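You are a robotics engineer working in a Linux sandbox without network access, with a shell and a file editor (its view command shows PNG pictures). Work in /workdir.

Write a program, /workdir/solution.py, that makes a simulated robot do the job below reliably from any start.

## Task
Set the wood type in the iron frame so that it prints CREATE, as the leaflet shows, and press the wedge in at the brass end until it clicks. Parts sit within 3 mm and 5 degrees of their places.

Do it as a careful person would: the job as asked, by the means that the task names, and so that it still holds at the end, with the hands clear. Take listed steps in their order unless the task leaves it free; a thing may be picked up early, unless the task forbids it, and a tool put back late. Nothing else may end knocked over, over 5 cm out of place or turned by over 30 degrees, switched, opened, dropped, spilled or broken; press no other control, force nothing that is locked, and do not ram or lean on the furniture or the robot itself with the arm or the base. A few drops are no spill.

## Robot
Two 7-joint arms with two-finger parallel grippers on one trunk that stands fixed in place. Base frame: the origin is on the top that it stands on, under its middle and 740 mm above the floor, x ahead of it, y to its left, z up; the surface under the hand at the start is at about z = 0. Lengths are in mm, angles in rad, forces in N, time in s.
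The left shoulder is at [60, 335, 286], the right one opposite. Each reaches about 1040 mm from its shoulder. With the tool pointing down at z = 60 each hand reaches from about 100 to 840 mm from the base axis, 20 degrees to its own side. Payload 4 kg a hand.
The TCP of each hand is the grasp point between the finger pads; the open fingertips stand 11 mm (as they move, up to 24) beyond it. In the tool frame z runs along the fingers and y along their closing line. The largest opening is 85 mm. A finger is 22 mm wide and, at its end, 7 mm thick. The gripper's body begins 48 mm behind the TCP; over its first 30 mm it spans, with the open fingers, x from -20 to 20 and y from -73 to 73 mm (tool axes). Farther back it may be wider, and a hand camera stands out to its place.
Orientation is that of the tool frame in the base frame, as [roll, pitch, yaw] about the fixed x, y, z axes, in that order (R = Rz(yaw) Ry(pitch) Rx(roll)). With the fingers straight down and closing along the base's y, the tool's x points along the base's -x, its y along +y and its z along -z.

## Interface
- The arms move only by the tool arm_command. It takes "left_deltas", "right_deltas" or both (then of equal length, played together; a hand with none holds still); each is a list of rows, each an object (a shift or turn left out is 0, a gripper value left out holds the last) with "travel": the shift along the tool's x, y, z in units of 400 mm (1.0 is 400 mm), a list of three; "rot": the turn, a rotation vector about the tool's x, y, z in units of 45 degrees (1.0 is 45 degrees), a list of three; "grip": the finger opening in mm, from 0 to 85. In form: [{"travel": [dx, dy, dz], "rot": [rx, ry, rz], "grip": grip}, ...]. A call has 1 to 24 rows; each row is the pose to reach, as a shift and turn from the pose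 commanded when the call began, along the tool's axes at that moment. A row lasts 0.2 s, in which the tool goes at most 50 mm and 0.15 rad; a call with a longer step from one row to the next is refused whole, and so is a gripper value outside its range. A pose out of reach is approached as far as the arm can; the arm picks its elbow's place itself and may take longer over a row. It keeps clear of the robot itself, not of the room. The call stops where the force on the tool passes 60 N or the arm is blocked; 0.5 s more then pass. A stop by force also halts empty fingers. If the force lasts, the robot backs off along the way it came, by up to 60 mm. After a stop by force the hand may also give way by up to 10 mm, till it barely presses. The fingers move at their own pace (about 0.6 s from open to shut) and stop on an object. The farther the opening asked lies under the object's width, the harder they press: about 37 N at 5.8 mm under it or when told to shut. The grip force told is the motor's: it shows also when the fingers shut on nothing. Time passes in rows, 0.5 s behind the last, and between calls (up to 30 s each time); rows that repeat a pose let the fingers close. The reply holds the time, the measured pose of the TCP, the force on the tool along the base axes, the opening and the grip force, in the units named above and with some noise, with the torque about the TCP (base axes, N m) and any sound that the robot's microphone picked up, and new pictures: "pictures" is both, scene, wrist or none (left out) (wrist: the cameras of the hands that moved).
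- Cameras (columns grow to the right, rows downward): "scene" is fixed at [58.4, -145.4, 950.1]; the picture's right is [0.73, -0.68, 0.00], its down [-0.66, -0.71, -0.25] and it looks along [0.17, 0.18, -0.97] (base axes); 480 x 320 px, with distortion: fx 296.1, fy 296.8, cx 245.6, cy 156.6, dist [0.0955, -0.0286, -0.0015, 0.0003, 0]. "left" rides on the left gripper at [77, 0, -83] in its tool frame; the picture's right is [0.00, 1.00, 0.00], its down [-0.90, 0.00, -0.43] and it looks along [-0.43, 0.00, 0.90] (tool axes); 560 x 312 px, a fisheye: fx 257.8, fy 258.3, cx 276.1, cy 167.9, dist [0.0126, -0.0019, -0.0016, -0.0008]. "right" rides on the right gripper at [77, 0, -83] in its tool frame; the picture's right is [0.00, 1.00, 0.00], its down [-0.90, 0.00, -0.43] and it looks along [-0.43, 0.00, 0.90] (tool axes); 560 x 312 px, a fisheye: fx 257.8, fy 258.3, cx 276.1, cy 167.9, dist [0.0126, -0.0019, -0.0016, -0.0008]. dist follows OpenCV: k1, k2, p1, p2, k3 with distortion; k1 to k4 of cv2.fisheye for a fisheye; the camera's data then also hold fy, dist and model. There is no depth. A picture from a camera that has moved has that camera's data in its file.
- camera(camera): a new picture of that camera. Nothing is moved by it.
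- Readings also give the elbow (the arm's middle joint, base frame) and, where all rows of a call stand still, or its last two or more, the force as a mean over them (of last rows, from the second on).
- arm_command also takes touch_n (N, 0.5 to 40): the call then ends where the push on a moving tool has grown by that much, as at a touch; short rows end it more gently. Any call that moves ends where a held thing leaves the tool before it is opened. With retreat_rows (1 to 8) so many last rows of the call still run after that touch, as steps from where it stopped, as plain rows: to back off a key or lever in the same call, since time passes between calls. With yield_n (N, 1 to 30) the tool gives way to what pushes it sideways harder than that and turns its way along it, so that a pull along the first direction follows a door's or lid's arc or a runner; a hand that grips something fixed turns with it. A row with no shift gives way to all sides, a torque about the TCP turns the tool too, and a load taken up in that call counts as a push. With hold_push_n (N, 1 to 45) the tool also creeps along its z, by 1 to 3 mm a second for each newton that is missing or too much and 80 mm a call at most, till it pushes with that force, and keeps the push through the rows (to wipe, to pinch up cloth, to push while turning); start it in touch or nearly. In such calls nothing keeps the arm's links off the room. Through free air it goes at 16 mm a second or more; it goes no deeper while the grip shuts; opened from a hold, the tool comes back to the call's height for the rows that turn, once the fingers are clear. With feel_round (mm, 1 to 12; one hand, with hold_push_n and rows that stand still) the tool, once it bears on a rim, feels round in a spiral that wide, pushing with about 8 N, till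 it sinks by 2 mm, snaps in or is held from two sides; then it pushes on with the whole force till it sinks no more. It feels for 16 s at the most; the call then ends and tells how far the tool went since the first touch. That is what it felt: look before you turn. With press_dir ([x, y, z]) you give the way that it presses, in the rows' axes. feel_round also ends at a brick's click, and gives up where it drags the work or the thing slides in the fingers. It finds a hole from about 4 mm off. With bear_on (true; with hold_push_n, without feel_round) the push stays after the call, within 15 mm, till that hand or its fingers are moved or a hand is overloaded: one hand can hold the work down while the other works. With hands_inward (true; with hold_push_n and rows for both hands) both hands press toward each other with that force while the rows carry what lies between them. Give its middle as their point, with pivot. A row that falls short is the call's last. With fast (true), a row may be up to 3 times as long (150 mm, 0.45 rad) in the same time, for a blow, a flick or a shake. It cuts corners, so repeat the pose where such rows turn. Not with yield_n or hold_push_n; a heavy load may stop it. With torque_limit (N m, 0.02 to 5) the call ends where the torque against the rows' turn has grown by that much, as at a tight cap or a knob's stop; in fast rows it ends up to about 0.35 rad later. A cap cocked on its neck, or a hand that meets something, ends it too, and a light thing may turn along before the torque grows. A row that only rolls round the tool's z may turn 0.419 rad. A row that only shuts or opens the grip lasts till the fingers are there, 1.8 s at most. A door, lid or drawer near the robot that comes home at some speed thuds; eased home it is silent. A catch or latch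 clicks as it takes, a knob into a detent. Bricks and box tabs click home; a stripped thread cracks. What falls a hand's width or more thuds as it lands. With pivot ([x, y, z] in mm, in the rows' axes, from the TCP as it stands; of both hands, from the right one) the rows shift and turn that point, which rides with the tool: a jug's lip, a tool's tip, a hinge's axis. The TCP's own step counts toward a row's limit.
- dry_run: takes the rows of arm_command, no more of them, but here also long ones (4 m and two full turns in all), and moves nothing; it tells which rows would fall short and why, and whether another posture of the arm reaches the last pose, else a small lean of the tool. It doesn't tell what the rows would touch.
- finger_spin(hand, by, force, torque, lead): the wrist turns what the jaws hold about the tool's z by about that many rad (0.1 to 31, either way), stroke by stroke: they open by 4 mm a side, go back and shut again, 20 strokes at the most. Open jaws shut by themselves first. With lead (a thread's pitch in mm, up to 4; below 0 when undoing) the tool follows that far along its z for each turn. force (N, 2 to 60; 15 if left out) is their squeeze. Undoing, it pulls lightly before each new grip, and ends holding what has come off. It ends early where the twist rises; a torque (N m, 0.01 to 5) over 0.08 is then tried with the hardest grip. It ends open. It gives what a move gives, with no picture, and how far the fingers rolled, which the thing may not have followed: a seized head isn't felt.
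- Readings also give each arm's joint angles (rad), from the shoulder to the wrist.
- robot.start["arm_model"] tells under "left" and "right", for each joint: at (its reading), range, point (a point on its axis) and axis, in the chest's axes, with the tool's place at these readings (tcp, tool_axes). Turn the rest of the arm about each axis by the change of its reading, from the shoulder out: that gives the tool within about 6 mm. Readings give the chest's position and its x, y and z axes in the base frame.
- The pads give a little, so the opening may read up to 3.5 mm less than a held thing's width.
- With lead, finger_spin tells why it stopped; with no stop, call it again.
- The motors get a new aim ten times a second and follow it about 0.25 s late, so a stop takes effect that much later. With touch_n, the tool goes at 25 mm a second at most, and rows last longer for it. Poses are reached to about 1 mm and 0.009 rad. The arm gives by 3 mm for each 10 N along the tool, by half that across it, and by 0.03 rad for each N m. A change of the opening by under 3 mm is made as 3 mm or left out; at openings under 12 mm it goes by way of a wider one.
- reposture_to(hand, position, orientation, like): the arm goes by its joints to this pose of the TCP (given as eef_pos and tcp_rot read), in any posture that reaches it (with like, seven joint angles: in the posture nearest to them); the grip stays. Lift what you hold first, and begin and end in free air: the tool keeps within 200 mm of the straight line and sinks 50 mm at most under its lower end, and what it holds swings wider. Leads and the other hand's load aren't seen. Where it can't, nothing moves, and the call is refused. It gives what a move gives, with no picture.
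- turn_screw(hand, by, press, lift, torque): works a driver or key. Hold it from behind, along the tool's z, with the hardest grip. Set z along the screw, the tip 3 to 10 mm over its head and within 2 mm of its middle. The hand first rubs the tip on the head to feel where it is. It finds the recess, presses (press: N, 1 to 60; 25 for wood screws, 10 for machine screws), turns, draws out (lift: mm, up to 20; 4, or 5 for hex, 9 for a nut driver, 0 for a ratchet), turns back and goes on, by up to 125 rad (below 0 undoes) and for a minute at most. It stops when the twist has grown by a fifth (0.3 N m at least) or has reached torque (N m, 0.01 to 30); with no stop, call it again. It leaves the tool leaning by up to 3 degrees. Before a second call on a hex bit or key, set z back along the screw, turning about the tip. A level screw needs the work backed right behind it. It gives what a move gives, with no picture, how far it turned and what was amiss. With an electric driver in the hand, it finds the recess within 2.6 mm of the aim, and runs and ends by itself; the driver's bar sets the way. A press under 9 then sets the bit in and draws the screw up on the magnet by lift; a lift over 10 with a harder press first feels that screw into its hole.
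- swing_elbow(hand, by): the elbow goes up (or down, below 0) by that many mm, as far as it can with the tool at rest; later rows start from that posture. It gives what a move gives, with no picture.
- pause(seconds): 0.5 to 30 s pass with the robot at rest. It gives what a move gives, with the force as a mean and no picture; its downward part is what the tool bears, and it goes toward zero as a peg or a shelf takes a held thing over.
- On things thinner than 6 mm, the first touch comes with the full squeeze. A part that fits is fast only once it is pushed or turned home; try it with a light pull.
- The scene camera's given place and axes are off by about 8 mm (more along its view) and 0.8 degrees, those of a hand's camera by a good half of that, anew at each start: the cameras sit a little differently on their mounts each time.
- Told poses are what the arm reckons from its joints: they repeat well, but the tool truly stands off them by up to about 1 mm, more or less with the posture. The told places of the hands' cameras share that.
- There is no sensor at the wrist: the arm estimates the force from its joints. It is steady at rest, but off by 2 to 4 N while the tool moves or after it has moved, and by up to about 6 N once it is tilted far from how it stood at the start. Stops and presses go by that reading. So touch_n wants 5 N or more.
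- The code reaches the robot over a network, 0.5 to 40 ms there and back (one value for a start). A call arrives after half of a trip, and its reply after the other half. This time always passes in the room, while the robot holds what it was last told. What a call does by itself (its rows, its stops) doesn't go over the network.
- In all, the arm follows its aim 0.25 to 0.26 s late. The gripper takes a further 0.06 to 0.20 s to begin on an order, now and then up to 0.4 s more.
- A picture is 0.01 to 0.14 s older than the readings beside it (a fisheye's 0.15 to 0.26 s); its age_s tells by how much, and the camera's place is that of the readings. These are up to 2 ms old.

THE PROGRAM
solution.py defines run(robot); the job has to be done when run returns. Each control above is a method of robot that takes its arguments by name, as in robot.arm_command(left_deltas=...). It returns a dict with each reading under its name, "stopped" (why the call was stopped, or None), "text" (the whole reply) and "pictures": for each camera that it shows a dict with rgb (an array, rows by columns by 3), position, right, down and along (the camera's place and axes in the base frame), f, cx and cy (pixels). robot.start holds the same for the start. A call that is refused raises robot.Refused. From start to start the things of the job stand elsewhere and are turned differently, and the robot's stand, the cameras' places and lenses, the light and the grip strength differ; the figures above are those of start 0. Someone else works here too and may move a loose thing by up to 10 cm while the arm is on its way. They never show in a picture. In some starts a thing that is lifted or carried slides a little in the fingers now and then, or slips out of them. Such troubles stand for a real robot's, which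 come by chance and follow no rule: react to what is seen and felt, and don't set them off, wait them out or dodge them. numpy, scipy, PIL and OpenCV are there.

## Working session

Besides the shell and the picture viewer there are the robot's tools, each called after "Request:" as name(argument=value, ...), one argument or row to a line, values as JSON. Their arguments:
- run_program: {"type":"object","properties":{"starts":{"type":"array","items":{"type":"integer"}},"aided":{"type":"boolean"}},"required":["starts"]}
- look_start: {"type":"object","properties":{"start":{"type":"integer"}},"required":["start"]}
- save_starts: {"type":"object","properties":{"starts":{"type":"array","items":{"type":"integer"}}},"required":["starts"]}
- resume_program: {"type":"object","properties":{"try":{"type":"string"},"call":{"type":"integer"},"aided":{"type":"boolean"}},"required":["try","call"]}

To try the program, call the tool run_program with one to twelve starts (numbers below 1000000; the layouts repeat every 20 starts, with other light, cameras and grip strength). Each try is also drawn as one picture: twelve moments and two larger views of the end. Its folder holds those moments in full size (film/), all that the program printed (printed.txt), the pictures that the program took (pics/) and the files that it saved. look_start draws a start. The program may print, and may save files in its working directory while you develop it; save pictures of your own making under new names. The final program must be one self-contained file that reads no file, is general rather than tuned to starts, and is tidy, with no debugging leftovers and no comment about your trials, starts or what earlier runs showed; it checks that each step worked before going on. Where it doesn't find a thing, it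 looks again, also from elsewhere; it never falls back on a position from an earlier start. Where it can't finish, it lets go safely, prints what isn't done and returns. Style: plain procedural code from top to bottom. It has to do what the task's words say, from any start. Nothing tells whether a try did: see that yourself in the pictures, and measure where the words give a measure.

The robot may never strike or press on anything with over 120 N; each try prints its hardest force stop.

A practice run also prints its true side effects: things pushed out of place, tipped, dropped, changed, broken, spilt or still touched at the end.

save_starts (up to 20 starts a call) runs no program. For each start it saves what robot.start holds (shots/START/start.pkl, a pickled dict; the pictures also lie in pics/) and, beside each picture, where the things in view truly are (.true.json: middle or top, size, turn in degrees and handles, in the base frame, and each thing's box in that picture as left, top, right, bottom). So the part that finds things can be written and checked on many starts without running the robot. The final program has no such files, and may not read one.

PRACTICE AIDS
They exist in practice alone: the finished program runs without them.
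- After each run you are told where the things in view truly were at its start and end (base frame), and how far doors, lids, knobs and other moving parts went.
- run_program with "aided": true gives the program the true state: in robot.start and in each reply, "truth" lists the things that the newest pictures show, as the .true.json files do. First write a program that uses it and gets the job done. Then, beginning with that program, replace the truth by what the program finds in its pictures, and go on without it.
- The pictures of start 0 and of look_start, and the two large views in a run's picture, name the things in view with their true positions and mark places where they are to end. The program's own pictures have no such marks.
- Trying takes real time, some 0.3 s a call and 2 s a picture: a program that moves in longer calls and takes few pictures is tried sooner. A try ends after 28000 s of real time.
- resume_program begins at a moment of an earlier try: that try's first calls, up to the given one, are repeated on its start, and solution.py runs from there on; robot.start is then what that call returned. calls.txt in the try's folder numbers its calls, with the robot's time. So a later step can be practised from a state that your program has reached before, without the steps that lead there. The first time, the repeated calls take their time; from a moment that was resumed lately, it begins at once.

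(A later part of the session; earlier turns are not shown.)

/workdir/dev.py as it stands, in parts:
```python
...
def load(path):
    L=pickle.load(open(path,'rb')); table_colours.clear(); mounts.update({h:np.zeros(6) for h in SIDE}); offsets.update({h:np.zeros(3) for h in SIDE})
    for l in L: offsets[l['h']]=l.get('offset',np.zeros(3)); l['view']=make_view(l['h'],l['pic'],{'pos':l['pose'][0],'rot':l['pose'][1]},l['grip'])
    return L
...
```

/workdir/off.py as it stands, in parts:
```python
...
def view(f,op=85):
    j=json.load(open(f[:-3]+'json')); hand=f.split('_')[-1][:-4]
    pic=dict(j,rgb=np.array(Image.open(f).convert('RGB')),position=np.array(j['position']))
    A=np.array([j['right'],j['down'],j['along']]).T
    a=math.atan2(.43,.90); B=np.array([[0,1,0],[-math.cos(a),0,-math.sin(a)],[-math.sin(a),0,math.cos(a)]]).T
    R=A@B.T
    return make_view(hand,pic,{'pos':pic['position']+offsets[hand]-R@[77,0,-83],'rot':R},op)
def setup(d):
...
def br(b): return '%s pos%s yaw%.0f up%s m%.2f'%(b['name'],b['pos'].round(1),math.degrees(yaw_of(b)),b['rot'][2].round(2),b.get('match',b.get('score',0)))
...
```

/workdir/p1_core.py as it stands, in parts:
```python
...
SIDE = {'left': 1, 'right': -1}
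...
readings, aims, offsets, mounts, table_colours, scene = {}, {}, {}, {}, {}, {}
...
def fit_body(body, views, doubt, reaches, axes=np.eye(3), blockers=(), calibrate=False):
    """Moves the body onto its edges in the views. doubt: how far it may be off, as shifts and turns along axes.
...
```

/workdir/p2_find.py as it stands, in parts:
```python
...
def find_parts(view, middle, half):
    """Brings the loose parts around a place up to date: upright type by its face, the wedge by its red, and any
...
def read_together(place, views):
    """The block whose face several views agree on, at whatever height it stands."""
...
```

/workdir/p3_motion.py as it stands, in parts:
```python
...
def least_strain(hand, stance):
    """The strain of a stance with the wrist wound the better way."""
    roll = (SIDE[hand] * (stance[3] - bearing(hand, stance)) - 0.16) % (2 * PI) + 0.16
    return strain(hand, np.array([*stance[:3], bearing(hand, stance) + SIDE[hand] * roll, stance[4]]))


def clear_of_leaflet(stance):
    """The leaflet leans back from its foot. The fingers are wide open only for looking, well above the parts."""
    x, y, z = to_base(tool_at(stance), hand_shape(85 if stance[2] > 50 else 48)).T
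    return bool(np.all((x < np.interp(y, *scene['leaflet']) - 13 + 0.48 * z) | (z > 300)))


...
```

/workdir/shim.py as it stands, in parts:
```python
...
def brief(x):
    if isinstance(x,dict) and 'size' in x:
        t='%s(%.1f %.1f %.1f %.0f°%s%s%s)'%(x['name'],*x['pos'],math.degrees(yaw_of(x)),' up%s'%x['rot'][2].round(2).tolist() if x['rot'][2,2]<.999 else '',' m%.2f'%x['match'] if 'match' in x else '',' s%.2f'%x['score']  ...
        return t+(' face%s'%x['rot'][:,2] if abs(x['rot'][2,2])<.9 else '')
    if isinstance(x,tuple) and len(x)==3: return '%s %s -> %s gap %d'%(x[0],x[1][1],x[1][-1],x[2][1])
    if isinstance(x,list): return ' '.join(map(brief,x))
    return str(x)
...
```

```bash
cd /workdir && python - <<'EOF'
import json,glob,numpy as np
d='runs/051_start61027'
F=sorted(glob.glob(d+'/pics/*_left.png')+glob.glob(d+'/pics/*_right.png'),key=lambda p:int(p.split('/')[-1].split('_')[0]))[2:]
for k in list(range(36,59)):
    j=json.load(open(F[k][:-3]+'json')); print(k,F[k].split('/')[-1],np.round(j['position']),'yaw %.2f'%np.arctan2(-j['down'][1],-j['down'][0]))
L=[l.split() for l in open(d+'/calls.txt').read().strip().split('\n')]
C=[i for i,l in enumerate(L) if l[3]=='camera']
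for k in (42,46,50,51,55):
    seg=L[C[k]:C[k+1]+1]
    print('after picture',k,'call',seg[0][0],' '.join('%s(%.1f)'%(b[3][:3],float(b[1])-float(a[1])) for a,b in zip(seg,seg[1:])))
EOF
cat mk.sh; ls; ls bak
```

```text
36 303_left.png [384. 262. 170.] yaw -1.13
37 309_left.png [362. 256. 256.] yaw -1.44
38 314_left.png [348.  43. 216.] yaw -1.92
39 320_left.png [399. 315. 181.] yaw -1.84
40 325_left.png [475. 359. 182.] yaw -0.26
41 331_left.png [431. 436. 182.] yaw 1.30
42 335_left.png [367. 414. 181.] yaw 2.48
43 360_left.png [407. 315. 181.] yaw -1.69
44 365_left.png [476. 370. 182.] yaw -0.12
45 371_left.png [422. 439. 182.] yaw 1.46
46 385_left.png [356. 359. 182.] yaw -2.85
47 409_left.png [387. 320. 181.] yaw -2.05
48 414_left.png [470. 348. 181.] yaw -0.48
49 420_left.png [444. 431. 182.] yaw 1.09
50 425_left.png [376. 425. 182.] yaw 2.25
51 449_left.png [335. 234. 297.] yaw -1.57
52 453_left.png [362. 342. 182.] yaw -2.58
53 459_left.png [448. 323. 182.] yaw -1.01
54 465_left.png [467. 408. 182.] yaw 0.56
55 469_left.png [405. 436. 181.] yaw 1.73
56 474_left.png [383. 443. 172.] yaw 2.01
57 484_left.png [375. 105. 158.] yaw -0.35
58 498_left.png [348.  42. 216.] yaw -1.92
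after picture 42 call 298 arm(9.0) arm(0.7) arm(1.7) rep(12.0) dry(0.0) dry(0.0) dry(0.1) dry(0.0) dry(0.0) dry(0.1) dry(0.0) dry(0.1) dry(0.0) dry(0.0) dry(0.1) dry(0.0) dry(0.1) dry(0.0) dry(0.0) dry(0.1) arm(3.0) pau(1.1) cam(0.0)
after picture 46 call 345 arm(6.5) arm(0.8) arm(1.5) rep(4.7) dry(0.0) dry(0.1) dry(0.0) dry(0.0) dry(0.1) dry(0.0) dry(0.0) dry(0.1) dry(0.0) dry(0.0) dry(0.1) dry(0.0) dry(0.1) dry(0.0) dry(0.0) dry(0.1) arm(2.4) pau(1.1) cam(0.0)
after picture 50 call 384 arm(9.5) arm(0.7) arm(1.6) rep(11.2) dry(0.1) dry(0.0) dry(0.1) dry(0.0) dry(0.0) dry(0.1) dry(0.0) dry(0.0) dry(0.1) dry(0.0) dry(0.0) dry(0.1) dry(0.0) dry(0.0) dry(0.1) dry(0.0) arm(2.7) pau(1.0) cam(0.1)
after picture 51 call 407 dry(0.7) arm(2.9) pau(1.0) cam(0.0)
after picture 55 call 426 swi(7.8) dry(0.1) arm(1.1) pau(1.0) cam(0.1)
cat p1_core.py p2_find.py p3_motion.py p4_job.py $@ > solution.py && python -m pyflakes solution.py 2>/dev/null | head; python -c "import solution"; wc -l solution.py
bak
check.py
check2.py
colstat.py
dev.py
drop.py
ed.py
ends1.txt
ends2.txt
gather.py
glare.py
lean_test.py
lib0.py
mk.sh
mont.py
nopress.py
off.py
p1_core.py
p2_find.py
p3_motion.py
p4_job.py
pics
probe_mast.py
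probe_press.py
probe_state.py
proto.py
rep.sh
runs
shim.py
shots
solution.py
start0
t1.py
t10.py
t11.py
t12.py
t13.py
t14.py
t15.py
t16.py
t17.py
t18.py
t19.py
t2.py
t20.py
t21.py
t22.py
t23.py
t24.py
t25.py
t26.py
t27.py
t28.py
t29.py
t3.py
t30.py
t31.py
t32.py
t33.py
t34.py
t35.py
t36.py
t37.py
t38.py
t4.py
t5.py
t50.py
t51.py
t52.py
t53.py
t54.py
t55.py
t6.py
t60.py
t61.py
t62.py
t63.py
t64.py
t65.py
t66.py
t67.py
t68.py
t69.py
t7.py
t8.py
t9.py
tmp
topple.py
vis.py
final_v1.py
final_v2.py
final_v3.py
final_v4.py
final_v5.py
p1_core.py
p2_find.py
p3_motion.py
p4_job.py
```

```bash
cd /workdir && for f in shim.py probe_state.py dev.py rep.sh t69.py t68.py; do echo "=== $f"; cat $f | head -70; done
```

```text
=== shim.py


import pickle, sys, inspect, time
PAD=10; STOPS=[]; WIDE={'left':0,'right':0}; LOG=[]; TRUTH=[None]
NAMES={'iron type frame':'frame','flower block':'flower','red wedge':'wedge',**{f'letter {c.lower()} block':c for c in 'CREATNK'}}
class Spy:
    def __init__(s,r): s.r=r; s.truth=None; s.n=0; s.t=0
    def __getattr__(s,n):
        f=getattr(s.r,n)
        if n in('start','Refused'): return f
        def g(**k):
            try: out=f(**k); s.n+=1
            except s.r.Refused as e: print('    REFUSED',n,e); raise
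            if out.get('truth') and n=='camera': s.truth=TRUTH[0]=out['truth']
            if n=='camera':
                h=k['camera']; t=tool_now(h)
                LOG.append(dict(tag='/'.join(x.function for x in inspect.stack(0)[2:6] if x.function!='w'),h=h,pic=out['pictures'][h],pose=(t['pos'],t['rot']),truth=out.get('truth'),grip=opening(h),J=readings[h+'_joint angles'],elbow=readings[h+'_elbow'],mount=mounts[h].copy(),offset=offsets[h].copy(),call=s.n,scene={k:scene.get(k) for k in('frame','leaflet')}|{k:[{a:b for a,b in p.items() if a!='view'} for p in scene.get(k,[])] for k in ('line','parts','trays')}))
            for a in SIDE:
                if out.get(a+'_elbow'):
                    e=out[a+'_elbow'][1]*SIDE[a]; WIDE[a]=max(WIDE[a],e)
                    if e>500 and (a+'_deltas' in k): print('    WIDE #%d'%s.n,[x.function for x in inspect.stack(0)[1:4] if x.function not in('w','move','_move')][0],a,out[a+'_elbow'],out[a+'_eef_pos'],np.array(out[a+'_joint angles']))
            if n=='swing_elbow': print('    swing',k['hand'][0],readings[k['hand']+'_elbow'],'->',out.get(k['hand']+'_elbow'),np.subtract(out.get(k['hand']+'_eef_pos'),readings[k['hand']+'_eef_pos']))
            if n=='reposture_to': print('    REPOSTURE' if out.get('stopped') or wrist_flipped(k['hand']) else '    swing reposture',k['hand'],out.get('stopped'),np.array(readings[k['hand']+'_joint angles']),np.array(out[k['hand']+'_joint angles']),round(out['time']-s.t,1))
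            s.t=out.get('time',s.t)
            if out.get('stopped'): STOPS.append(s.n)
            if n=='dry_run':
                d=out.get('left hand would fall short') or out.get('right hand would fall short')
                if d: print('    dry:',list(k)[0][0],d[:110])
            elif out.get('stopped') or out.get('heard') or 'hold_push_n' in k:
                h=[a for a in SIDE if a+'_deltas' in k or k.get('hand')==a]
                print('    >#%d'%s.n,[x.function for x in inspect.stack(0)[1:4] if x.function not in('w','move','_move')][0],h[0][0] if h else '',str(out.get('stopped')).split(': ',1)[-1][:50],out.get('heard') or '',*[out.get(a+'_eef_pos') for a in h],*[out.get(a+'_wrist_force') for a in h],k.get('hold_push_n',''))
                if 'blocked' in str(out.get('stopped')): print('      BLOCKED',out['stopped'],[(out.get(a+'_elbow'),out.get(a+'_joint angles')) for a in h])
            return out
        return g
def brief(x):
    if isinstance(x,dict) and 'size' in x:
        t='%s(%.1f %.1f %.1f %.0f°%s%s%s)'%(x['name'],*x['pos'],math.degrees(yaw_of(x)),' up%s'%x['rot'][2].round(2).tolist() if x['rot'][2,2]<.999 else '',' m%.2f'%x['match'] if 'match' in x else '',' s%.2f'%x['score'] if 'score' in x else '')
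        return t+(' face%s'%x['rot'][:,2] if abs(x['rot'][2,2])<.9 else '')
    if isinstance(x,tuple) and len(x)==3: return '%s %s -> %s gap %d'%(x[0],x[1][1],x[1][-1],x[2][1])
    if isinstance(x,list): return ' '.join(map(brief,x))
    return str(x)
def spy_on(name):
    f=globals()[name]
    def w(*a,**k):
        if name=='advance': print('STEP #%d'%a[0].n,LINE[len(scene['line'])],'pic',len(LOG),'setbacks',scene['setbacks'])
        r=f(*a,**k)
        if name=='fit_body':
            if inspect.stack(0)[1].function in('seat','pick','check_line'): print('     fit',inspect.stack(0)[1].function,r['name'],to_own(a[0],r['pos'])[:2],'%.1f° m%.2f'%(math.degrees(wrap(yaw_of(r)-yaw_of(a[0]))),r['match']))
        elif name=='read_line': print('  line',' '.join('%s%+.0f'%(p['name'][0],to_own(scene['frame'],p['pos'])[0]-slot_of(i)) for i,p in enumerate(r)))
        elif name!='find_parts' or r: print('  '+name,brief(r))
        if name=='examine' and TRUTH[0]:
            t=min(TRUTH[0],key=lambda t:np.linalg.norm(t.get('centre',[0,0])[:2]-a[1][:2])+1e3*(t['name'] not in NAMES or 'frame' in t['name'])); print('     truth',t['name'],t.get('centre'),t.get('yaw'),'tilt',t.get('tilt'))
        return r
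    globals()[name]=w
_move=move
def move(robot,hand,goal,*a,**k):
    n=len(STOPS); r=_move(robot,hand,goal,*a,**k)
    if not r and n==len(STOPS): print('    SHORT #%d'%robot.n,inspect.stack(0)[1].function,hand,np.array(goal),stance_now(hand),np.array(readings[hand+'_joint angles']),readings[hand+'_elbow'])
    return r
_park=park
def park(robot,hand):
    was=hand in parked; r=_park(robot,hand)
    if not was: print('    swing park',hand,r,np.array(readings[hand+'_joint angles']))
    return r
for _n in 'advance calibrate locate_frame examine plan_setting plan_moving pick seat press_wedge find_parts read_line fit_body search'.split(): spy_on(_n)
_run=run
def run(robot):
    np.set_printoptions(precision=1,suppress=True,linewidth=200)
    try: _run(Spy(robot))
    except Exception:
=== probe_state.py


def run(robot):
    np.set_printoptions(precision=1, suppress=True, linewidth=200)
    print(robot.start['text'])
    print(robot.pause(seconds=1)['text'][:900])
    robot.camera(camera='right')
    robot.camera(camera='scene')
=== dev.py
import pickle,sys,time,glob
from mont import mont
def load(path):
    L=pickle.load(open(path,'rb')); table_colours.clear(); mounts.update({h:np.zeros(6) for h in SIDE}); offsets.update({h:np.zeros(3) for h in SIDE})
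    for l in L: offsets[l['h']]=l.get('offset',np.zeros(3)); l['view']=make_view(l['h'],l['pic'],{'pos':l['pose'][0],'rot':l['pose'][1]},l['grip'])
    return L
NAMES={'iron type frame':'frame','flower block':'flower','red wedge':'wedge',**{f'letter {c.lower()} block':c for c in 'CREATNK'}}
def truths(l):
    out=[]
    for t in l['truth'] or []:
        if t['name'] in NAMES:
            n=NAMES[t['name']]; p=np.array(t['centre'],float)
            if n not in('frame','wedge') and t['tilt']<10: p[2]-=.5
            b=make_body(n,p,turn(UP*math.radians(t['yaw']))); b['tilt']=t['tilt']; b['z']=t['foot_top_z']; out.append(b)
    return out
def draw(view,bodies,s=2,blockers=(),crop=None):
    im=np.ascontiguousarray(cv2.resize(np.clip(view['rgb']*table_colours[view['hand']],0,255).astype(np.uint8),None,fx=s,fy=s,interpolation=cv2.INTER_CUBIC))
    for b in bodies:
        own,w,o=facing_edges(b,eye_of(view)); P=to_base(b,own); ok=in_sight(view,P,blockers)
        for (u,v),k in zip(project(view,P),ok):
            cv2.circle(im,(int((u+.5)*s*16-8),int((v+.5)*s*16-8)),12,(0,255,0) if k else (255,0,255),-1,cv2.LINE_AA,4)
    if crop is not None:
        u,v=project(view,bodies[0]['pos'])*s; im=cv2.getRectSubPix(im,(crop*s,crop*s),(float(u),float(v)))
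    return im
np.set_printoptions(precision=2,suppress=True,linewidth=200)
def calibrated(run):
    """load + calibrate both hands from the truth's frame (cached)"""
    import os
    L=load(run); c=run.replace('log.pkl','mounts.pkl')
    if os.path.exists(c): mounts.update(pickle.load(open(c,'rb'))); return L
    rng=np.random.default_rng(0)
    for h in SIDE:
        V=[l for l in L if l['h']==h and 'calib' in l['tag']]; f0=[b for b in truths(V[0]) if b['name']=='frame'][0]; f0['pos'][2]=9; res=[]
        for k in range(5):
            mounts[h]=np.zeros(6); g=dict(f0,pos=f0['pos']+[*rng.normal(0,3,2),0])
            f=fit_body(g,[l['view'] for l in V],[10,10,0,0,0,.1],[24,16,10,6,4,3,3],calibrate=True); res.append((f['match'],k,mounts[h].copy()))
        mounts[h]=max(res)[2]
    pickle.dump(dict(mounts),open(c,'wb')); return L
=== rep.sh
# short report of runs: sh rep.sh 015
for d in runs/$1_start*; do echo "== $d"; grep -v swing $d/printed.txt | grep -v "fit \|^  line\|advance\|dry:\|seat True\|^  pick \[\|plan_setting [lr]\|find_parts\|setbacks 0\|locate_frame True\|^\.\.\.\|press_wedge True" | cut -c1-${2:-150} | head -${3:-45}; done
=== t69.py
from off import *
import collections
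NAMES={'iron type frame':'frame','flower block':'flower','red wedge':'wedge',**{f'letter {c.lower()} block':c for c in 'CREATNK'},'wedge tray':'tray','letter tray':'tray'}
rng=np.random.default_rng(1)
def gap(a,b):
    def outline(p):
        t=np.linspace(-.5,.5,17); o=np.ones(17)*.5
        return to_base(p,np.c_[np.r_[t,t,o,-o],np.r_[o,-o,t,t],np.zeros(68)]*p['size'])
    return min(np.linalg.norm(np.maximum(np.abs(to_own(q,outline(p)))[:,:2]-q['size'][:2]/2,0),axis=1).min() for p,q in((a,b),(b,a)))
stat=collections.Counter()
for s in range(0,20,2):
    things={}
    for f in glob.glob(f'shots/{s}/pics/*.true.json'):
        for t in json.load(open(f))['things']:
            if t['name'] in NAMES: things[(t['name'],*t['centre'])]=make_body(NAMES[t['name']],t['centre'],turn(UP*math.radians(t['yaw'])))
    B=list(things.values())
    scene.update(frame=[b for b in B if b['name']=='frame'][0],trays=[b for b in B if b['name']=='tray'],line=[],leaflet=([-600,600],[530,530]),luck=rng,setbacks=0)
    P=[b for b in B if b['name'] not in('frame','tray')]
    n=0
    while n<60:
        p=P[rng.integers(len(P))]
        if p['name'] in 'NK': continue
        r=rng.uniform(30,100); q=dict(p,pos=p['pos']+r*heading(rng.uniform(0,7)),rot=turn(UP*rng.uniform(-.5,.5))@p['rot'])
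        q['pos'][2]=16.5
        others=[o for o in P if o is not p]
        if not any(np.abs(to_own(t,corners_of(q)))[:,:2].max()<119 for t in scene['trays']): continue
        g=min(gap(q,o) for o in others)
        if g<2 or min(np.linalg.norm(q['pos']-o['pos']) for o in others)<20: continue
        n+=1; scene['parts']=others+[q]
        a=any(grasp_of(b,1,f,l,[-max(0,13.5-q['size'][0]/2)])[0] is not None for b in ([q,turned_round(q)] if q['name'] in('flower','wedge') else [q]) for f in(0,) for l in (0,.12,-.12) if not (scene.update(parts=others)))
        scene['parts']=others+[q]
        kind='set' if a else ('move' if turnings_of(q) else 'stuck')
        if kind=='move':
            t=turnings_of(q)[0]
            if abs(t[2][4])>.2 or abs(t[5])>.2: kind='move-leaning'
        stat[kind, 'gap<8' if g<8 else 'gap<15' if g<15 else 'wide']+=1
for k in sorted(stat): print(k,stat[k])
=== t68.py
from t64 import *
d='runs/036_start9158'
G.clear(); F=pics(d); table_colours.clear()
for h in SIDE: offsets[h]=np.zeros(3)
[view(f) for f in F[:2]]; base=dict(table_colours)
for h in SIDE: G[h]=270/base[h][0]
F=setup(d); scene['parts']=[]
v=view(F[17]); print(br(read_block(v,np.array([297,-142,16.5]),12)))
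grid=level_grid([*scene['trays'][1]['pos'][:2],20],(130,130),1.5); rgb,seen=plan_view(v,grid); w=warmth(rgb)
print([br(p) for p in find_parts(v,scene['trays'][1]['pos'],190)])
print(np.percentile(w[np.linalg.norm(grid-[297,-142,20],axis=-1)<15],[10,50,85]),np.median(w[70:110,70:110]))
Image.fromarray(np.hstack([np.clip((w+.4)*400,0,255).astype(np.uint8),np.uint8(w>-.14)*255])).resize((1384,692),0).save('tmp/a.png')
```

```bash
cd /workdir && cat > dbg_choose.py <<'EOF'


_stances_along=stances_along
def stances_along(hand,way,step,swing):
    r=_stances_along(hand,way,step,swing)
    if len(way)==5 and step==40: print('      option',hand[0],'leaflet-clear',all(map(clear_of_leaflet,r)),way[1],way[4])
    return r
_grasp_of=grasp_of
def grasp_of(part,axis,flip,lean,shifts):
    r=_grasp_of(part,axis,flip,lean,shifts)
    if part['name']=='flower': print('      grasp',axis,'%.1f %.2f'%(flip,lean),r, r[0] is not None and [(round(least_strain(h,r[0]),2)) for h in SIDE], r[0] is not None and clear_of_leaflet(r[0]))
    return r
EOF
sh mk.sh shim.py dbg_choose.py; tail -12 shim.py
```

```text
1422 solution.py
    was=hand in parked; r=_park(robot,hand)
    if not was: print('    swing park',hand,r,np.array(readings[hand+'_joint angles']))
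    return r
for _n in 'advance calibrate locate_frame examine plan_setting plan_moving pick seat press_wedge find_parts read_line fit_body search'.split(): spy_on(_n)
_run=run
def run(robot):
    np.set_printoptions(precision=1,suppress=True,linewidth=200)
    try: _run(Spy(robot))
    except Exception:
        import traceback; print(traceback.format_exc()); raise
    finally:
        pickle.dump(LOG,open('log.pkl','wb')); print('pictures',len(LOG),'cpu',round(time.process_time()),'widest elbow',WIDE); print('.'*int(PAD))
```

Request:
resume_program(
  try="051_start61027",
  call=298,
  aided=true,
)

```text
start 61027: the program ran to its end; ended at 749 s after 307 calls; force stops 0; side effects: none; picture: runs/052_start61027/film.png
truly, at the start (base frame, mm): iron type frame middle [372.0, 108.0, 9.0], turned -20.0 degrees; letter c block middle [295.0, -143.0, 17.0], turned -87.0 degrees; letter r block middle [362.0, 258.0, 17.0], turned -92.0 degrees; letter e block middle [271.0, 317.0, 17.0], turned 8.0 degrees; letter a block middle [283.0, 246.0, 17.0], turned -78.0 degrees; letter t block middle [373.0, -148.0, 17.0], turned 79.0 degrees; letter e block middle [294.0, -215.0, 17.0], turned -105.0 degrees; flower block middle [352.0, 330.0, 17.0], turned -67.0 degrees; red wedge middle [372.0, -220.0, 16.0], turned -85.0 degrees; wedge tray middle [352.0, -215.0, 6.0], turned -93.0 degrees; word stamp leaflet middle [612.0, 17.0, 133.0], turned -89.0 degrees; letter n block middle [289.0, -285.0, 17.0], turned -84.0 degrees; letter tray middle [333.0, 325.0, 6.0], turned -82.0 degrees; letter k block middle [268.0, 387.0, 17.0], turned -89.0 degrees
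truly, at the end (base frame, mm): iron type frame middle [373.0, 108.0, 9.0], turned -20.0 degrees; letter c block middle [446.0, 82.0, 20.0], turned -20.0 degrees; letter r block middle [423.0, 90.0, 20.0], turned -20.0 degrees; letter e block middle [331.0, 123.0, 20.0], turned -20.0 degrees; letter a block middle [377.0, 106.0, 20.0], turned -20.0 degrees; letter t block middle [353.0, 116.0, 20.0], turned -20.0 degrees; letter e block middle [400.0, 98.0, 20.0], turned -20.0 degrees; flower block middle [311.0, 131.0, 20.0], turned -20.0 degrees; red wedge middle [295.0, 137.0, 19.0], turned -20.0 degrees; letter k block middle [268.0, 387.0, 17.0], turned -89.0 degrees; pink t-shirt middle [315.0, 607.0, 22.0], its own corners (two of the hem, then the upper outer ends) [[338.0, 556.0, 3.0], [309.0, 611.0, 2.0], [377.0, 639.0, 1.0], [200.0, 563.0, 2.0]], the middle of its top edge [280.0, 652.0, 2.0], 22% lying open; letter tray middle [333.0, 325.0, 6.0], turned -82.0 degrees
[-1.7, 2.2, 1.8] 
     fit seat wedge [-0.5  0.2] 0.0° m0.56
     fit seat frame [0.1 0.1] 0.0° m0.98
    >#198 seat l the force on the tool changed by as much as was as  [293.6, 137.0, 53.0] [-1.9, 0.5, 1.9] 
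     fit seat wedge [-0.   0.1] 0.0° m0.58
     fit seat frame [ 0. -0.] 0.0° m0.98
    >#207 seat l the force on the tool changed by as much as was as  [294.6, 139.5, 53.2] [-0.9, 3.1, 4.2] 
     fit seat wedge [ 0.2 -0. ] 0.0° m0.59
     fit seat frame [-0.3  0.2] -0.0° m0.97
    >#216 seat l the force on the tool changed by as much as was as  [293.1, 136.8, 52.8] [-0.6, 0.5, 3.0] 
  seat False
  find_parts wedge(372.6 -221.0 16.5 -85°)
    swing l [287.0, 81.9, 539.0] -> [244.0, 62.8, 554.0] [ 0.  -0.2  0.2]
     fit check_line frame [ 0.2 -0.2] 0.2° m0.84
  line C-1 R+0 E-1 A-1 T-1 E-1 f-1
  advance False
STEP #235 wedge pic 33 setbacks 1
    swing reposture left None [ 1.2  0.4  0.6  1.3 -0.2  1.5 -0.9] [-0.3  0.2  0.   1.3 -0.   1.6  1.6] 7.8
    swing park left True [-0.3  0.2  0.   1.3 -0.   1.6  1.6]
    swing r [258.1, -367.9, 655.2] -> [247.8, -345.0, 662.1] [0.1 0.4 0.1]
  examine wedge(372.6 -221.2 16.0 94° m0.66)
     truth red wedge [371.0, -220.0, 16.0] -84.0 tilt 0
      option l leaflet-clear True [ 372.2 -214.7   14.     1.6    0. ] [290.1 137.1  16.    2.8  -0. ]
    swing reposture right None [-0.3  0.1 -0.7  1.6  0.1  1.4  2.7] [-0.4  0.2 -0.   1.3  0.   1.6  1.6] 4.0
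    swing park right True [-0.4  0.2 -0.   1.3  0.   1.6  1.6]
  plan_setting left [ 372.2 -214.7   14.     1.6    0. ] -> [290.1 137.1  16.    2.8  -0. ] gap 47
     fit pick wedge [ 0.2 -1. ] 1.1° m0.78
  pick [ 371.1 -215.    14.     1.7    0. ]
     fit seat wedge [-0.4 -1.5] 0.0° m0.57
     fit seat frame [-0.  0.] -0.1° m0.96
  seat True
     fit check_line frame [-0.3  0. ] -0.0° m0.82
  line C-1 R+0 E-1 A-0 T-1 E-1 f-1 w-0
  advance True
    >#296 press_wedge l None snap [290.5, 137.6, 53.1] [-4.7, 3.6, 24.5] 25
    SHORT #297 rise left [290.6 137.5  70.    2.8   0. ] [290.1 137.4  60.8   2.8  -0. ] [ 0.7  0.4 -0.   2.3  0.   0.5 -0.4] [187.9, 232.9, 674.9]
  press_wedge True
     fit check_line frame [ 0.  -0.1] 0.0° m0.81
  line C-1 R+0 E-1 A-0 T-1 E-1 f-1 w-0
    swing reposture left None [ 0.2  0.2 -0.5  1.5  0.1  1.5  1.2] [-0.4  0.2 -0.1  1.3  0.   1.7  1.6] 2.2
    swing park left True [-0.4  0.2 -0.1  1.3  0.   1.7  1.6]
CREATE is set and the wedge has clicked.
pictures 41 cpu 13 widest elbow {'left': 371.1, 'right': 367.9}
..........
```

```bash
cd /workdir && cp bak/final_v5.py solution.py && grep -v "swing" runs/052_start61027/printed.txt | cut -c1-200 | head -150
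```

```text
  locate_frame True
  calibrate frame(373.1 107.1 9.0 -20° m0.90 s0.60)
  calibrate frame(372.1 108.3 9.0 -20° m0.90 s0.60)
     fit check_line frame [ 0.4 -0.2] 0.1° m0.83
  line C-0 R+0 E-1 A-0 T-1 E-1
  find_parts K(268.5 385.3 16.5 -90° s0.92) flower(415.4 376.6 16.5 115° s0.94)
  find_parts N(290.2 -285.8 16.5 -85° s0.87) wedge(373.6 -222.6 16.5 -83°)
STEP #103 flower pic 18 setbacks 0
      grasp 1 0.0 0.00 (array([416.9, 373.4,  14. ,  -4.3,   0. ]), np.float64(48.0)) [0.0, inf] True
      grasp 1 0.0 0.12 (array([417. , 373.2,  14. ,  -4.3,   0.1]), np.float64(48.0)) [0.0, inf] True
      grasp 1 0.0 -0.12 (array([416.7, 373.7,  14. ,  -4.3,  -0.1]), np.float64(48.0)) [0.0, inf] True
      grasp 1 3.1 0.00 (array([416.9, 373.4,  14. ,  -1.1,   0. ]), np.float64(48.0)) [np.float64(0.44), inf] True
      grasp 1 3.1 0.12 (array([416.7, 373.7,  14. ,  -1.1,   0.1]), np.float64(48.0)) [np.float64(0.44), inf] True
      grasp 1 3.1 -0.12 (array([417. , 373.2,  14. ,  -1.1,  -0.1]), np.float64(48.0)) [np.float64(0.44), inf] True
      grasp 1 0.0 0.00 (array([413.9, 379.8,  14. ,  -1.1,   0. ]), np.float64(48.0)) [np.float64(0.42), inf] True
      grasp 1 0.0 0.12 (array([413.8, 380.1,  14. ,  -1.1,   0.1]), np.float64(48.0)) [np.float64(0.42), inf] True
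      grasp 1 0.0 -0.12 (array([414. , 379.5,  14. ,  -1.1,  -0.1]), np.float64(48.0)) [np.float64(0.42), inf] True
      grasp 1 3.1 0.00 (array([413.9, 379.8,  14. ,   2. ,   0. ]), np.float64(48.0)) [0.0, inf] True
      grasp 1 3.1 0.12 (array([414. , 379.5,  14. ,   2. ,   0.1]), np.float64(48.0)) [0.0, inf] True
      grasp 1 3.1 -0.12 (array([413.8, 380.1,  14. ,   2. ,  -0.1]), np.float64(48.0)) [0.0, inf] True
      option l leaflet-clear True [413.9 379.8  14.    2.    0. ] [309.4 130.1  16.    2.8  -0. ]
  plan_setting left [413.9 379.8  14.    2.    0. ] -> [309.4 130.1  16.    2.8  -0. ] gap 48
     fit pick flower [-0.7  0.1] 0.3° m0.96
  pick [413.7 380.4  14.    2.    0. ]
     fit seat flower [-0.1 -1.2] 0.0° m0.76
     fit seat frame [0.  0.3] -0.1° m0.95
  seat True
     fit check_line frame [-0.4 -0.2] 0.1° m0.80
  line C-1 R+0 E-1 A-0 T-1 E-1 f-2
  advance True
STEP #131 wedge pic 21 setbacks 0
  examine wedge(372.7 -221.7 15.7 96° m0.76)
     truth red wedge [372.0, -220.0, 16.0] -85.0 tilt 0
      option r leaflet-clear True [ 373.4 -228.2   14.    -1.5    0. ] [290.2 137.2  16.   -3.5  -0. ]
    dry: r row 11, 12 (row 11: joint 7 at its end (1 is at the shoulder); short by 9.0 mm and 0.82 rad; another posture o
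      option l leaflet-clear True [ 372.1 -215.2   14.     1.7    0. ] [290.2 137.2  16.    2.8  -0. ]
  plan_setting left [ 372.1 -215.2   14.     1.7    0. ] -> [290.2 137.2  16.    2.8  -0. ] gap 47
     fit pick wedge [ 1.3 -0.7] -0.3° m0.88
  pick [ 371.5 -216.6   14.     1.7    0. ]
     fit seat wedge [-2.9 -1.1] 0.0° m0.54
     fit seat frame [-0.3  0.1] -0.1° m0.97
    >#180 seat l the force on the tool changed by as much as was as  [293.5, 137.3, 52.8] [-0.7, 2.7, 3.8] 
     fit seat wedge [ 0.3 -1. ] 0.0° m0.55
     fit seat frame [ 0.1 -0.2] -0.1° m0.97
    >#189 seat l the force on the tool changed by as much as was as  [294.2, 139.1, 52.9] [-1.7, 2.2, 1.8] 
     fit seat wedge [-0.5  0.2] 0.0° m0.56
     fit seat frame [0.1 0.1] 0.0° m0.98
    >#198 seat l the force on the tool changed by as much as was as  [293.6, 137.0, 53.0] [-1.9, 0.5, 1.9] 
     fit seat wedge [-0.   0.1] 0.0° m0.58
     fit seat frame [ 0. -0.] 0.0° m0.98
    >#207 seat l the force on the tool changed by as much as was as  [294.6, 139.5, 53.2] [-0.9, 3.1, 4.2] 
     fit seat wedge [ 0.2 -0. ] 0.0° m0.59
     fit seat frame [-0.3  0.2] -0.0° m0.97
    >#216 seat l the force on the tool changed by as much as was as  [293.1, 136.8, 52.8] [-0.6, 0.5, 3.0] 
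  seat False
  find_parts wedge(372.6 -221.0 16.5 -85°)
     fit check_line frame [ 0.2 -0.2] 0.2° m0.84
  line C-1 R+0 E-1 A-1 T-1 E-1 f-1
  advance False
STEP #235 wedge pic 33 setbacks 1
  examine wedge(372.6 -221.2 16.0 94° m0.66)
     truth red wedge [371.0, -220.0, 16.0] -84.0 tilt 0
      option l leaflet-clear True [ 372.2 -214.7   14.     1.6    0. ] [290.1 137.1  16.    2.8  -0. ]
  plan_setting left [ 372.2 -214.7   14.     1.6    0. ] -> [290.1 137.1  16.    2.8  -0. ] gap 47
     fit pick wedge [ 0.2 -1. ] 1.1° m0.78
  pick [ 371.1 -215.    14.     1.7    0. ]
     fit seat wedge [-0.4 -1.5] 0.0° m0.57
     fit seat frame [-0.  0.] -0.1° m0.96
  seat True
     fit check_line frame [-0.3  0. ] -0.0° m0.82
  line C-1 R+0 E-1 A-0 T-1 E-1 f-1 w-0
  advance True
    >#296 press_wedge l None snap [290.5, 137.6, 53.1] [-4.7, 3.6, 24.5] 25
    SHORT #297 rise left [290.6 137.5  70.    2.8   0. ] [290.1 137.4  60.8   2.8  -0. ] [ 0.7  0.4 -0.   2.3  0.   0.5 -0.4] [187.9, 232.9, 674.9]
  press_wedge True
     fit check_line frame [ 0.  -0.1] 0.0° m0.81
  line C-1 R+0 E-1 A-0 T-1 E-1 f-1 w-0
CREATE is set and the wedge has clicked.
pictures 41 cpu 13 widest elbow {'left': 371.1, 'right': 367.9}
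..........
```

```bash
cd /workdir && cat > dbg_rim.py <<'EOF'


_get_bearings=get_bearings
def get_bearings(robot):
    r=_get_bearings(robot)
    print('trays',[brief({k:v for k,v in t.items() if k!='view'}) for t in scene['trays']], 'leaflet', np.interp([-200,0,200,300,400,500],*scene['leaflet']))
    scene['trays'][0]['pos']=scene['trays'][0]['pos']-[2.5,0,0]
    return r
EOF
sh mk.sh shim.py dbg_choose.py dbg_rim.py
```

```text
1430 solution.py
```

Request:
resume_program(
  try="051_start61027",
  call=298,
  aided=true,
)

```text
start 61027: the program ran to its end; ended at 611 s after 204 calls; force stops 0; side effects: none; picture: runs/053_start61027/film.png
truly, at the start (base frame, mm): iron type frame middle [372.0, 108.0, 9.0], turned -20.0 degrees; letter c block middle [295.0, -143.0, 17.0], turned -87.0 degrees; letter r block middle [362.0, 258.0, 17.0], turned -92.0 degrees; letter e block middle [271.0, 317.0, 17.0], turned 8.0 degrees; letter a block middle [283.0, 246.0, 17.0], turned -78.0 degrees; letter t block middle [373.0, -148.0, 17.0], turned 79.0 degrees; letter e block middle [294.0, -215.0, 17.0], turned -105.0 degrees; flower block middle [352.0, 330.0, 17.0], turned -67.0 degrees; red wedge middle [372.0, -220.0, 16.0], turned -85.0 degrees; wedge tray middle [352.0, -215.0, 6.0], turned -93.0 degrees; word stamp leaflet middle [612.0, 17.0, 133.0], turned -89.0 degrees; letter n block middle [289.0, -285.0, 17.0], turned -84.0 degrees; letter tray middle [333.0, 325.0, 6.0], turned -82.0 degrees; letter k block middle [268.0, 387.0, 17.0], turned -89.0 degrees
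truly, at the end (base frame, mm): iron type frame middle [373.0, 108.0, 9.0], turned -20.0 degrees; letter c block middle [446.0, 82.0, 20.0], turned -20.0 degrees; letter r block middle [423.0, 90.0, 20.0], turned -20.0 degrees; letter e block middle [331.0, 123.0, 20.0], turned -20.0 degrees; letter a block middle [377.0, 106.0, 20.0], turned -20.0 degrees; letter t block middle [353.0, 115.0, 20.0], turned -20.0 degrees; letter e block middle [400.0, 98.0, 20.0], turned -20.0 degrees; flower block middle [311.0, 130.0, 20.0], turned -20.0 degrees; red wedge middle [294.0, 136.0, 19.0], turned -20.0 degrees; letter k block middle [268.0, 387.0, 17.0], turned -89.0 degrees; pink t-shirt middle [315.0, 607.0, 22.0], its own corners (two of the hem, then the upper outer ends) [[338.0, 556.0, 3.0], [309.0, 611.0, 2.0], [377.0, 639.0, 1.0], [200.0, 563.0, 2.0]], the middle of its top edge [280.0, 652.0, 2.0], 22% lying open; letter tray middle [333.0, 325.0, 6.0], turned -82.0 degrees
80.   14.    2.    0. ] [309.  130.4  16.    2.8  -0. ]
    swing reposture right None [ 0.1  0.1 -0.3  1.6  0.   1.4  1.1] [-0.4  0.2 -0.   1.3  0.   1.6  1.6] 2.2
    swing park right True [-0.4  0.2 -0.   1.3  0.   1.6  1.6]
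  plan_setting left [414.1 380.   14.    2.    0. ] -> [309.  130.4  16.    2.8  -0. ] gap 48
     fit pick flower [-0.7 -0.1] 0.6° m0.94
  pick [413.8 380.5  14.    2.    0. ]
     fit seat flower [-1.8 -1.5] 0.0° m0.74
     fit seat frame [ 0.  -0.1] -0.1° m0.96
  seat True
     fit check_line frame [ 0.2 -0.2] 0.1° m0.82
  line C-1 R+0 E-1 A-1 T-1 E-1 f-1
  advance True
STEP #131 wedge pic 21 setbacks 0
    swing reposture left None [ 1.1  0.4  0.4  1.3 -0.2  1.5 -0.7] [-0.3  0.2 -0.   1.3  0.   1.6  1.6] 7.3
    swing park left True [-0.3  0.2 -0.   1.3  0.   1.6  1.6]
    swing r [254.0, -361.8, 657.9] -> [244.1, -337.8, 664.0] [-0.1  0.   0. ]
  examine wedge(372.4 -221.8 15.7 96° m0.77)
     truth red wedge [372.0, -220.0, 16.0] -85.0 tilt 0
      option r leaflet-clear True [ 373.1 -228.2   14.    -1.5    0. ] [290.1 136.8  16.   -3.5  -0. ]
    dry: r row 11, 12 (row 11: joint 7 at its end (1 is at the shoulder); short by 9.0 mm and 0.82 rad; another posture o
      option l leaflet-clear True [ 371.7 -215.3   14.     1.7    0. ] [290.1 136.8  16.    2.8  -0. ]
    swing reposture right None [-0.2  0.1 -0.6  1.6  0.1  1.4  2.5] [-0.4  0.2 -0.   1.3  0.   1.6  1.6] 3.5
    swing park right True [-0.4  0.2 -0.   1.3  0.   1.6  1.6]
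  plan_setting left [ 371.7 -215.3   14.     1.7    0. ] -> [290.1 136.8  16.    2.8  -0. ] gap 47
     fit pick wedge [ 0.2 -0.2] -0.4° m0.80
  pick [ 371.6 -215.6   14.     1.7    0. ]
     fit seat wedge [-1.7 -0.7] 0.0° m0.51
     fit seat frame [-0.1  0.6] -0.2° m0.97
  seat True
     fit check_line frame [-0.1 -1. ] 0.3° m0.89
  line C-0 R+0 E-1 A-0 T-1 E-1 f-1 w-0
  advance True
    >#193 press_wedge l None snap [289.7, 136.1, 53.0] [-3.5, 4.7, 26.8] 25
    SHORT #194 rise left [289.8 136.   70.    2.8   0. ] [290.2 135.9  61.2   2.8   0. ] [ 0.7  0.4 -0.   2.3  0.   0.5 -0.4] [188.8, 235.1, 675.1]
  press_wedge True
     fit check_line frame [0.  0.1] 0.0° m0.83
  line C-0 R+0 E+0 A+1 T-0 E-1 f-1 w-0
    swing reposture left None [ 0.1  0.2 -0.6  1.5  0.1  1.5  1.2] [-0.3  0.2 -0.   1.3  0.   1.6  1.6] 2.3
    swing park left True [-0.3  0.2 -0.   1.3  0.   1.6  1.6]
CREATE is set and the wedge has clicked.
pictures 29 cpu 9 widest elbow {'left': 373.9, 'right': 362.1}
..........
```

```bash
cd /workdir && cp bak/final_v5.py solution.py && grep -v "swing" runs/053_start61027/printed.txt | cut -c1-220 | head -170
```

```text
  locate_frame True
  calibrate frame(373.1 107.2 9.0 -20° m0.90 s0.59)
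  calibrate frame(372.2 108.3 9.0 -20° m0.91 s0.59)
trays ['tray(332.5 322.5 5.5 7° s0.71)', 'tray(352.5 -215.0 5.5 -3° s0.75)'] leaflet [526. 522. 518. 566. 730. 730.]
     fit check_line frame [-0.1 -0.1] 0.0° m0.86
  line C-0 R-0 E-0 A-0 T-1 E-1
  find_parts K(268.4 385.5 16.5 -90° s0.92) flower(415.6 376.8 16.5 115° s0.94)
  find_parts N(289.7 -285.6 16.5 -85° s0.87) wedge(373.3 -222.4 16.5 -84°)
STEP #103 flower pic 18 setbacks 0
      grasp 1 0.0 0.00 (array([417.1, 373.6,  14. ,  -4.3,   0. ]), np.float64(48.0)) [0.0, inf] True
      grasp 1 0.0 0.12 (array([417.2, 373.3,  14. ,  -4.3,   0.1]), np.float64(48.0)) [0.0, inf] True
      grasp 1 0.0 -0.12 (array([417. , 373.9,  14. ,  -4.3,  -0.1]), np.float64(48.0)) [0.0, inf] True
      grasp 1 3.1 0.00 (array([417.1, 373.6,  14. ,  -1.1,   0. ]), np.float64(48.0)) [np.float64(0.44), inf] True
      grasp 1 3.1 0.12 (array([417. , 373.9,  14. ,  -1.1,   0.1]), np.float64(48.0)) [np.float64(0.44), inf] True
      grasp 1 3.1 -0.12 (array([417.2, 373.3,  14. ,  -1.1,  -0.1]), np.float64(48.0)) [np.float64(0.44), inf] True
      grasp 1 0.0 0.00 (array([414.1, 380. ,  14. ,  -1.1,   0. ]), np.float64(48.0)) [np.float64(0.42), inf] True
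      grasp 1 0.0 0.12 (array([414. , 380.2,  14. ,  -1.1,   0.1]), np.float64(48.0)) [np.float64(0.42), inf] True
      grasp 1 0.0 -0.12 (array([414.3, 379.7,  14. ,  -1.1,  -0.1]), np.float64(48.0)) [np.float64(0.42), inf] True
      grasp 1 3.1 0.00 (array([414.1, 380. ,  14. ,   2. ,   0. ]), np.float64(48.0)) [0.0, inf] True
      grasp 1 3.1 0.12 (array([414.3, 379.7,  14. ,   2. ,   0.1]), np.float64(48.0)) [0.0, inf] True
      grasp 1 3.1 -0.12 (array([414. , 380.2,  14. ,   2. ,  -0.1]), np.float64(48.0)) [0.0, inf] True
      option l leaflet-clear True [414.1 380.   14.    2.    0. ] [309.  130.4  16.    2.8  -0. ]
  plan_setting left [414.1 380.   14.    2.    0. ] -> [309.  130.4  16.    2.8  -0. ] gap 48
     fit pick flower [-0.7 -0.1] 0.6° m0.94
  pick [413.8 380.5  14.    2.    0. ]
     fit seat flower [-1.8 -1.5] 0.0° m0.74
     fit seat frame [ 0.  -0.1] -0.1° m0.96
  seat True
     fit check_line frame [ 0.2 -0.2] 0.1° m0.82
  line C-1 R+0 E-1 A-1 T-1 E-1 f-1
  advance True
STEP #131 wedge pic 21 setbacks 0
  examine wedge(372.4 -221.8 15.7 96° m0.77)
     truth red wedge [372.0, -220.0, 16.0] -85.0 tilt 0
      option r leaflet-clear True [ 373.1 -228.2   14.    -1.5    0. ] [290.1 136.8  16.   -3.5  -0. ]
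    dry: r row 11, 12 (row 11: joint 7 at its end (1 is at the shoulder); short by 9.0 mm and 0.82 rad; another posture o
      option l leaflet-clear True [ 371.7 -215.3   14.     1.7    0. ] [290.1 136.8  16.    2.8  -0. ]
  plan_setting left [ 371.7 -215.3   14.     1.7    0. ] -> [290.1 136.8  16.    2.8  -0. ] gap 47
     fit pick wedge [ 0.2 -0.2] -0.4° m0.80
  pick [ 371.6 -215.6   14.     1.7    0. ]
     fit seat wedge [-1.7 -0.7] 0.0° m0.51
     fit seat frame [-0.1  0.6] -0.2° m0.97
  seat True
     fit check_line frame [-0.1 -1. ] 0.3° m0.89
  line C-0 R+0 E-1 A-0 T-1 E-1 f-1 w-0
  advance True
    >#193 press_wedge l None snap [289.7, 136.1, 53.0] [-3.5, 4.7, 26.8] 25
    SHORT #194 rise left [289.8 136.   70.    2.8   0. ] [290.2 135.9  61.2   2.8   0. ] [ 0.7  0.4 -0.   2.3  0.   0.5 -0.4] [188.8, 235.1, 675.1]
  press_wedge True
     fit check_line frame [0.  0.1] 0.0° m0.83
  line C-0 R+0 E+0 A+1 T-0 E-1 f-1 w-0
CREATE is set and the wedge has clicked.
pictures 29 cpu 9 widest elbow {'left': 373.9, 'right': 362.1}
..........
```

```bash
cd /workdir && cat t64.py off.py; cmp solution.py bak/final_v5.py
```

```text
import os; os.environ['OMP_NUM_THREADS']='1'; os.environ['OPENBLAS_NUM_THREADS']='1'
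import off
from off import *
import pickle,multiprocessing as mp
cv2.setNumThreads(1)
orig=S.make_view
G={}
def mv(hand,pic,tool,op):
    return orig(hand,dict(pic,rgb=np.clip(pic['rgb']*G.get(hand,1.0),0,255).astype(np.uint8)),tool,op)
off.make_view=mv
def one(d):
    res=[]; ref=None
    for target in TARGETS:
        G.clear()
        if target:
            for h in SIDE: G[h]=target/base[h][0]
        try:
            F=setup(d)
        except Exception as e:
            if not target: return d+' skip'
            res.append('%d: FAIL %s'%(target,repr(e)[:50])); continue
        if not target: base={h:table_colours[h].copy() for h in SIDE}
        scene['leaflet']=find_leaflet([view(f) for f in F[:2]])
        scene['parts']=[]
        v=view(F[15]); fr=fit_body(scene['frame'],[v],[6,6,0,0,0,.06],[16,10,6,3,2,2]); find_parts(v,fr['pos'],150)
        for t,f in zip(scene['trays'],F[16:18]): find_parts(view(f),t['pos'],190)
        now=dict(frame=scene['frame'],parts=list(scene['parts']),foot=scene['leaflet'][1][75:225].min(),m={h:mounts[h].copy() for h in SIDE})
        if not target: ref=now
        errs=[min([np.linalg.norm(p['pos']-q['pos']) for q in now['parts'] if q['name']==p['name']],default=99) for p in ref['parts'] if p['name'] not in('stray',)]
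        res.append('%d: fr %.1f m%.2f/%.2f foot %d n%d str%d e%.1f'%(target,np.linalg.norm(now['frame']['pos']-ref['frame']['pos']),now['frame']['match'],fr['match'],now['foot']-ref['foot'],sum(p['name']!='stray' for p in now['parts']),sum(p['name']=='stray' for p in now['parts']),max(errs)))
    return d[5:]+' | '+' | '.join(res)
TARGETS=[0]+[int(a) for a in sys.argv[2:]]
if __name__=='__main__':
    with mp.Pool(os.cpu_count()) as p:
        for r in p.imap(one,sorted(glob.glob('runs/'+sys.argv[1]))): print(r,flush=True)
import glob,json,time,sys,numpy as np
from PIL import Image
import solution as S
from solution import *
np.set_printoptions(precision=2,suppress=True,linewidth=170)
def pics(d): return sorted(glob.glob(d+'/pics/*_left.png')+glob.glob(d+'/pics/*_right.png'),key=lambda p:int(p.split('/')[-1].split('_')[0]))[2:]
def view(f,op=85):
    j=json.load(open(f[:-3]+'json')); hand=f.split('_')[-1][:-4]
    pic=dict(j,rgb=np.array(Image.open(f).convert('RGB')),position=np.array(j['position']))
    A=np.array([j['right'],j['down'],j['along']]).T
    a=math.atan2(.43,.90); B=np.array([[0,1,0],[-math.cos(a),0,-math.sin(a)],[-math.sin(a),0,math.cos(a)]]).T
    R=A@B.T
    return make_view(hand,pic,{'pos':pic['position']+offsets[hand]-R@[77,0,-83],'rot':R},op)
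def setup(d):
    F=pics(d); table_colours.clear(); scene.update(line=[],parts=[],trays=[])
    for h in SIDE: offsets[h]=np.zeros(3); mounts[h]=np.zeros(6)
    V=[view(f) for f in F[:3]]
    scene['trays']=[find_tray(v) for v in V[:2]]; scene['leaflet']=find_leaflet(V[:2])
    fr=find_frame(V[2]); first=None
    for h,idx in (('left',range(3,9)),('right',range(9,15))):
        vs=[view(F[i]) for i in idx]; assert all(v['hand']==h for v in vs)
        fits=[]
        for shift in itertools.product((0,-6,6),(0,-6,6),(0,)):
            mounts[h]=np.zeros(6)
            fit=fit_body(dict(fr,pos=fr['pos']+shift),vs,[10,10,0,0,0,.1],[24,16,10,6,4,3,3],calibrate=True); fits.append(dict(fit,mount=mounts[h]))
            if fit['match']>.9: break
        b=max(fits,key=lambda f:f['match']); mounts[h]=b['mount']
        if first: offsets[h]=first['pos']-b['pos']
        else: first=fr=scene['frame']=b
    return F
def br(b): return '%s pos%s yaw%.0f up%s m%.2f'%(b['name'],b['pos'].round(1),math.degrees(yaw_of(b)),b['rot'][2].round(2),b.get('match',b.get('score',0)))
if __name__=='__main__':
    F=setup('runs/036_start9150'); print(mounts,offsets,br(scene['frame']))
    vs=[view(F[i]) for i in range(46,50)]
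    place=np.array([353,-191,16.5])
    up=make_body('wedge',place,turn(UP*math.radians(-80)))
    print('upright',br(fit_body(up,vs,[6,6,0,0,0,.3],[12,7,4,3,2,2])))
    print('upright free',br(fit_body(up,vs,[3,3,3,.1,.1,.3],[12,7,4,3,2,2])))
    for v in vs: print('  one',v['hand'],br(fit_body(up,[v],[6,6,0,0,0,.3],[12,7,4,3,2,2])))
    t=time.time(); print(br(fit_lying('wedge',place,vs)),time.time()-t)
```

```bash
cd /workdir && cat > t70.py <<'EOF'
from off import *
F=setup('runs/051_start61027')
print(br(scene['frame']),[br(t) for t in scene['trays']],offsets)
v=view(F[37]); P=find_parts(v,np.array([352,330,0]),170); print([br(p) for p in P])
place=[p for p in P if p['name']!='K'][0]['pos']
for a in (39,43,47,52):
    vs=[view(F[i]) for i in range(a,a+4)]
    r=read_together(place,vs); print(a,'read',r and br(r))
    if r:
        f=fit_body(r,vs,[1.5,1.5,2,.15,.15,.05],[5,3,2]); print('   fit',br(f),f['rot'][2,2],f['score'])
        scene['parts']=[f]
        print('   grasps',[grasp_of(f,1,0,0,[-3.5])])
EOF
python t70.py
```

```text
frame pos[372.8 107.6   9. ] yaw-20 up[0. 0. 1.] m0.91 ['tray pos[345.  320.    5.5] yaw7 up[0. 0. 1.] m0.81', 'tray pos[ 357.5 -217.5    5.5] yaw-3 up[0. 0. 1.] m0.58'] {'left': array([0., 0., 0.]), 'right': array([ 0.59, -0.57,  0.  ])}
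['K pos[268.4 385.8  16.5] yaw-90 up[0. 0. 1.] m0.92', 'stray pos[433.4 383.5  16.5] yaw0 up[0. 0. 1.] m0.00', 'flower pos[415.8 377.3  16.5] yaw-65 up[0. 0. 1.] m0.94']
39 read flower pos[415.4 377.5  13.5] yaw140 up[0. 0. 1.] m0.77
   fit flower pos[415.6 378.3  14.4] yaw138 up[ 0.02 -0.06  1.  ] m0.25 0.9982743048881084 0.7653003931045532
   grasps [(array([418.25, 375.92,  11.9 ,  -3.87,   0.  ]), np.float64(48.0))]
43 read flower pos[415.6 377.8  13.5] yaw140 up[0. 0. 1.] m0.77
   fit flower pos[415.7 378.1  13.8] yaw138 up[ 0.04 -0.07  1.  ] m0.26 0.9970555340324674 0.7713721394538879
   grasps [(array([418.31, 375.71,  11.27,  -3.88,   0.  ]), np.float64(48.0))]
47 read flower pos[415.7 377.8  13.5] yaw135 up[0. 0. 1.] m0.78
   fit flower pos[416.  377.9  14.9] yaw129 up[-0.02 -0.04  1.  ] m0.34 0.999164416142527 0.7763876914978027
   grasps [(array([418.24, 375.21,  12.43,  -4.03,   0.  ]), np.float64(48.0))]
52 read flower pos[415.6 377.7  16.5] yaw145 up[0. 0. 1.] m0.68
   fit flower pos[415.5 378.3  16.1] yaw144 up[0.03 0.04 1.  ] m0.18 0.9989952760513491 0.6766968369483948
   grasps [(array([418.35, 376.28,  13.58,  -3.77,   0.  ]), np.float64(48.0))]
```

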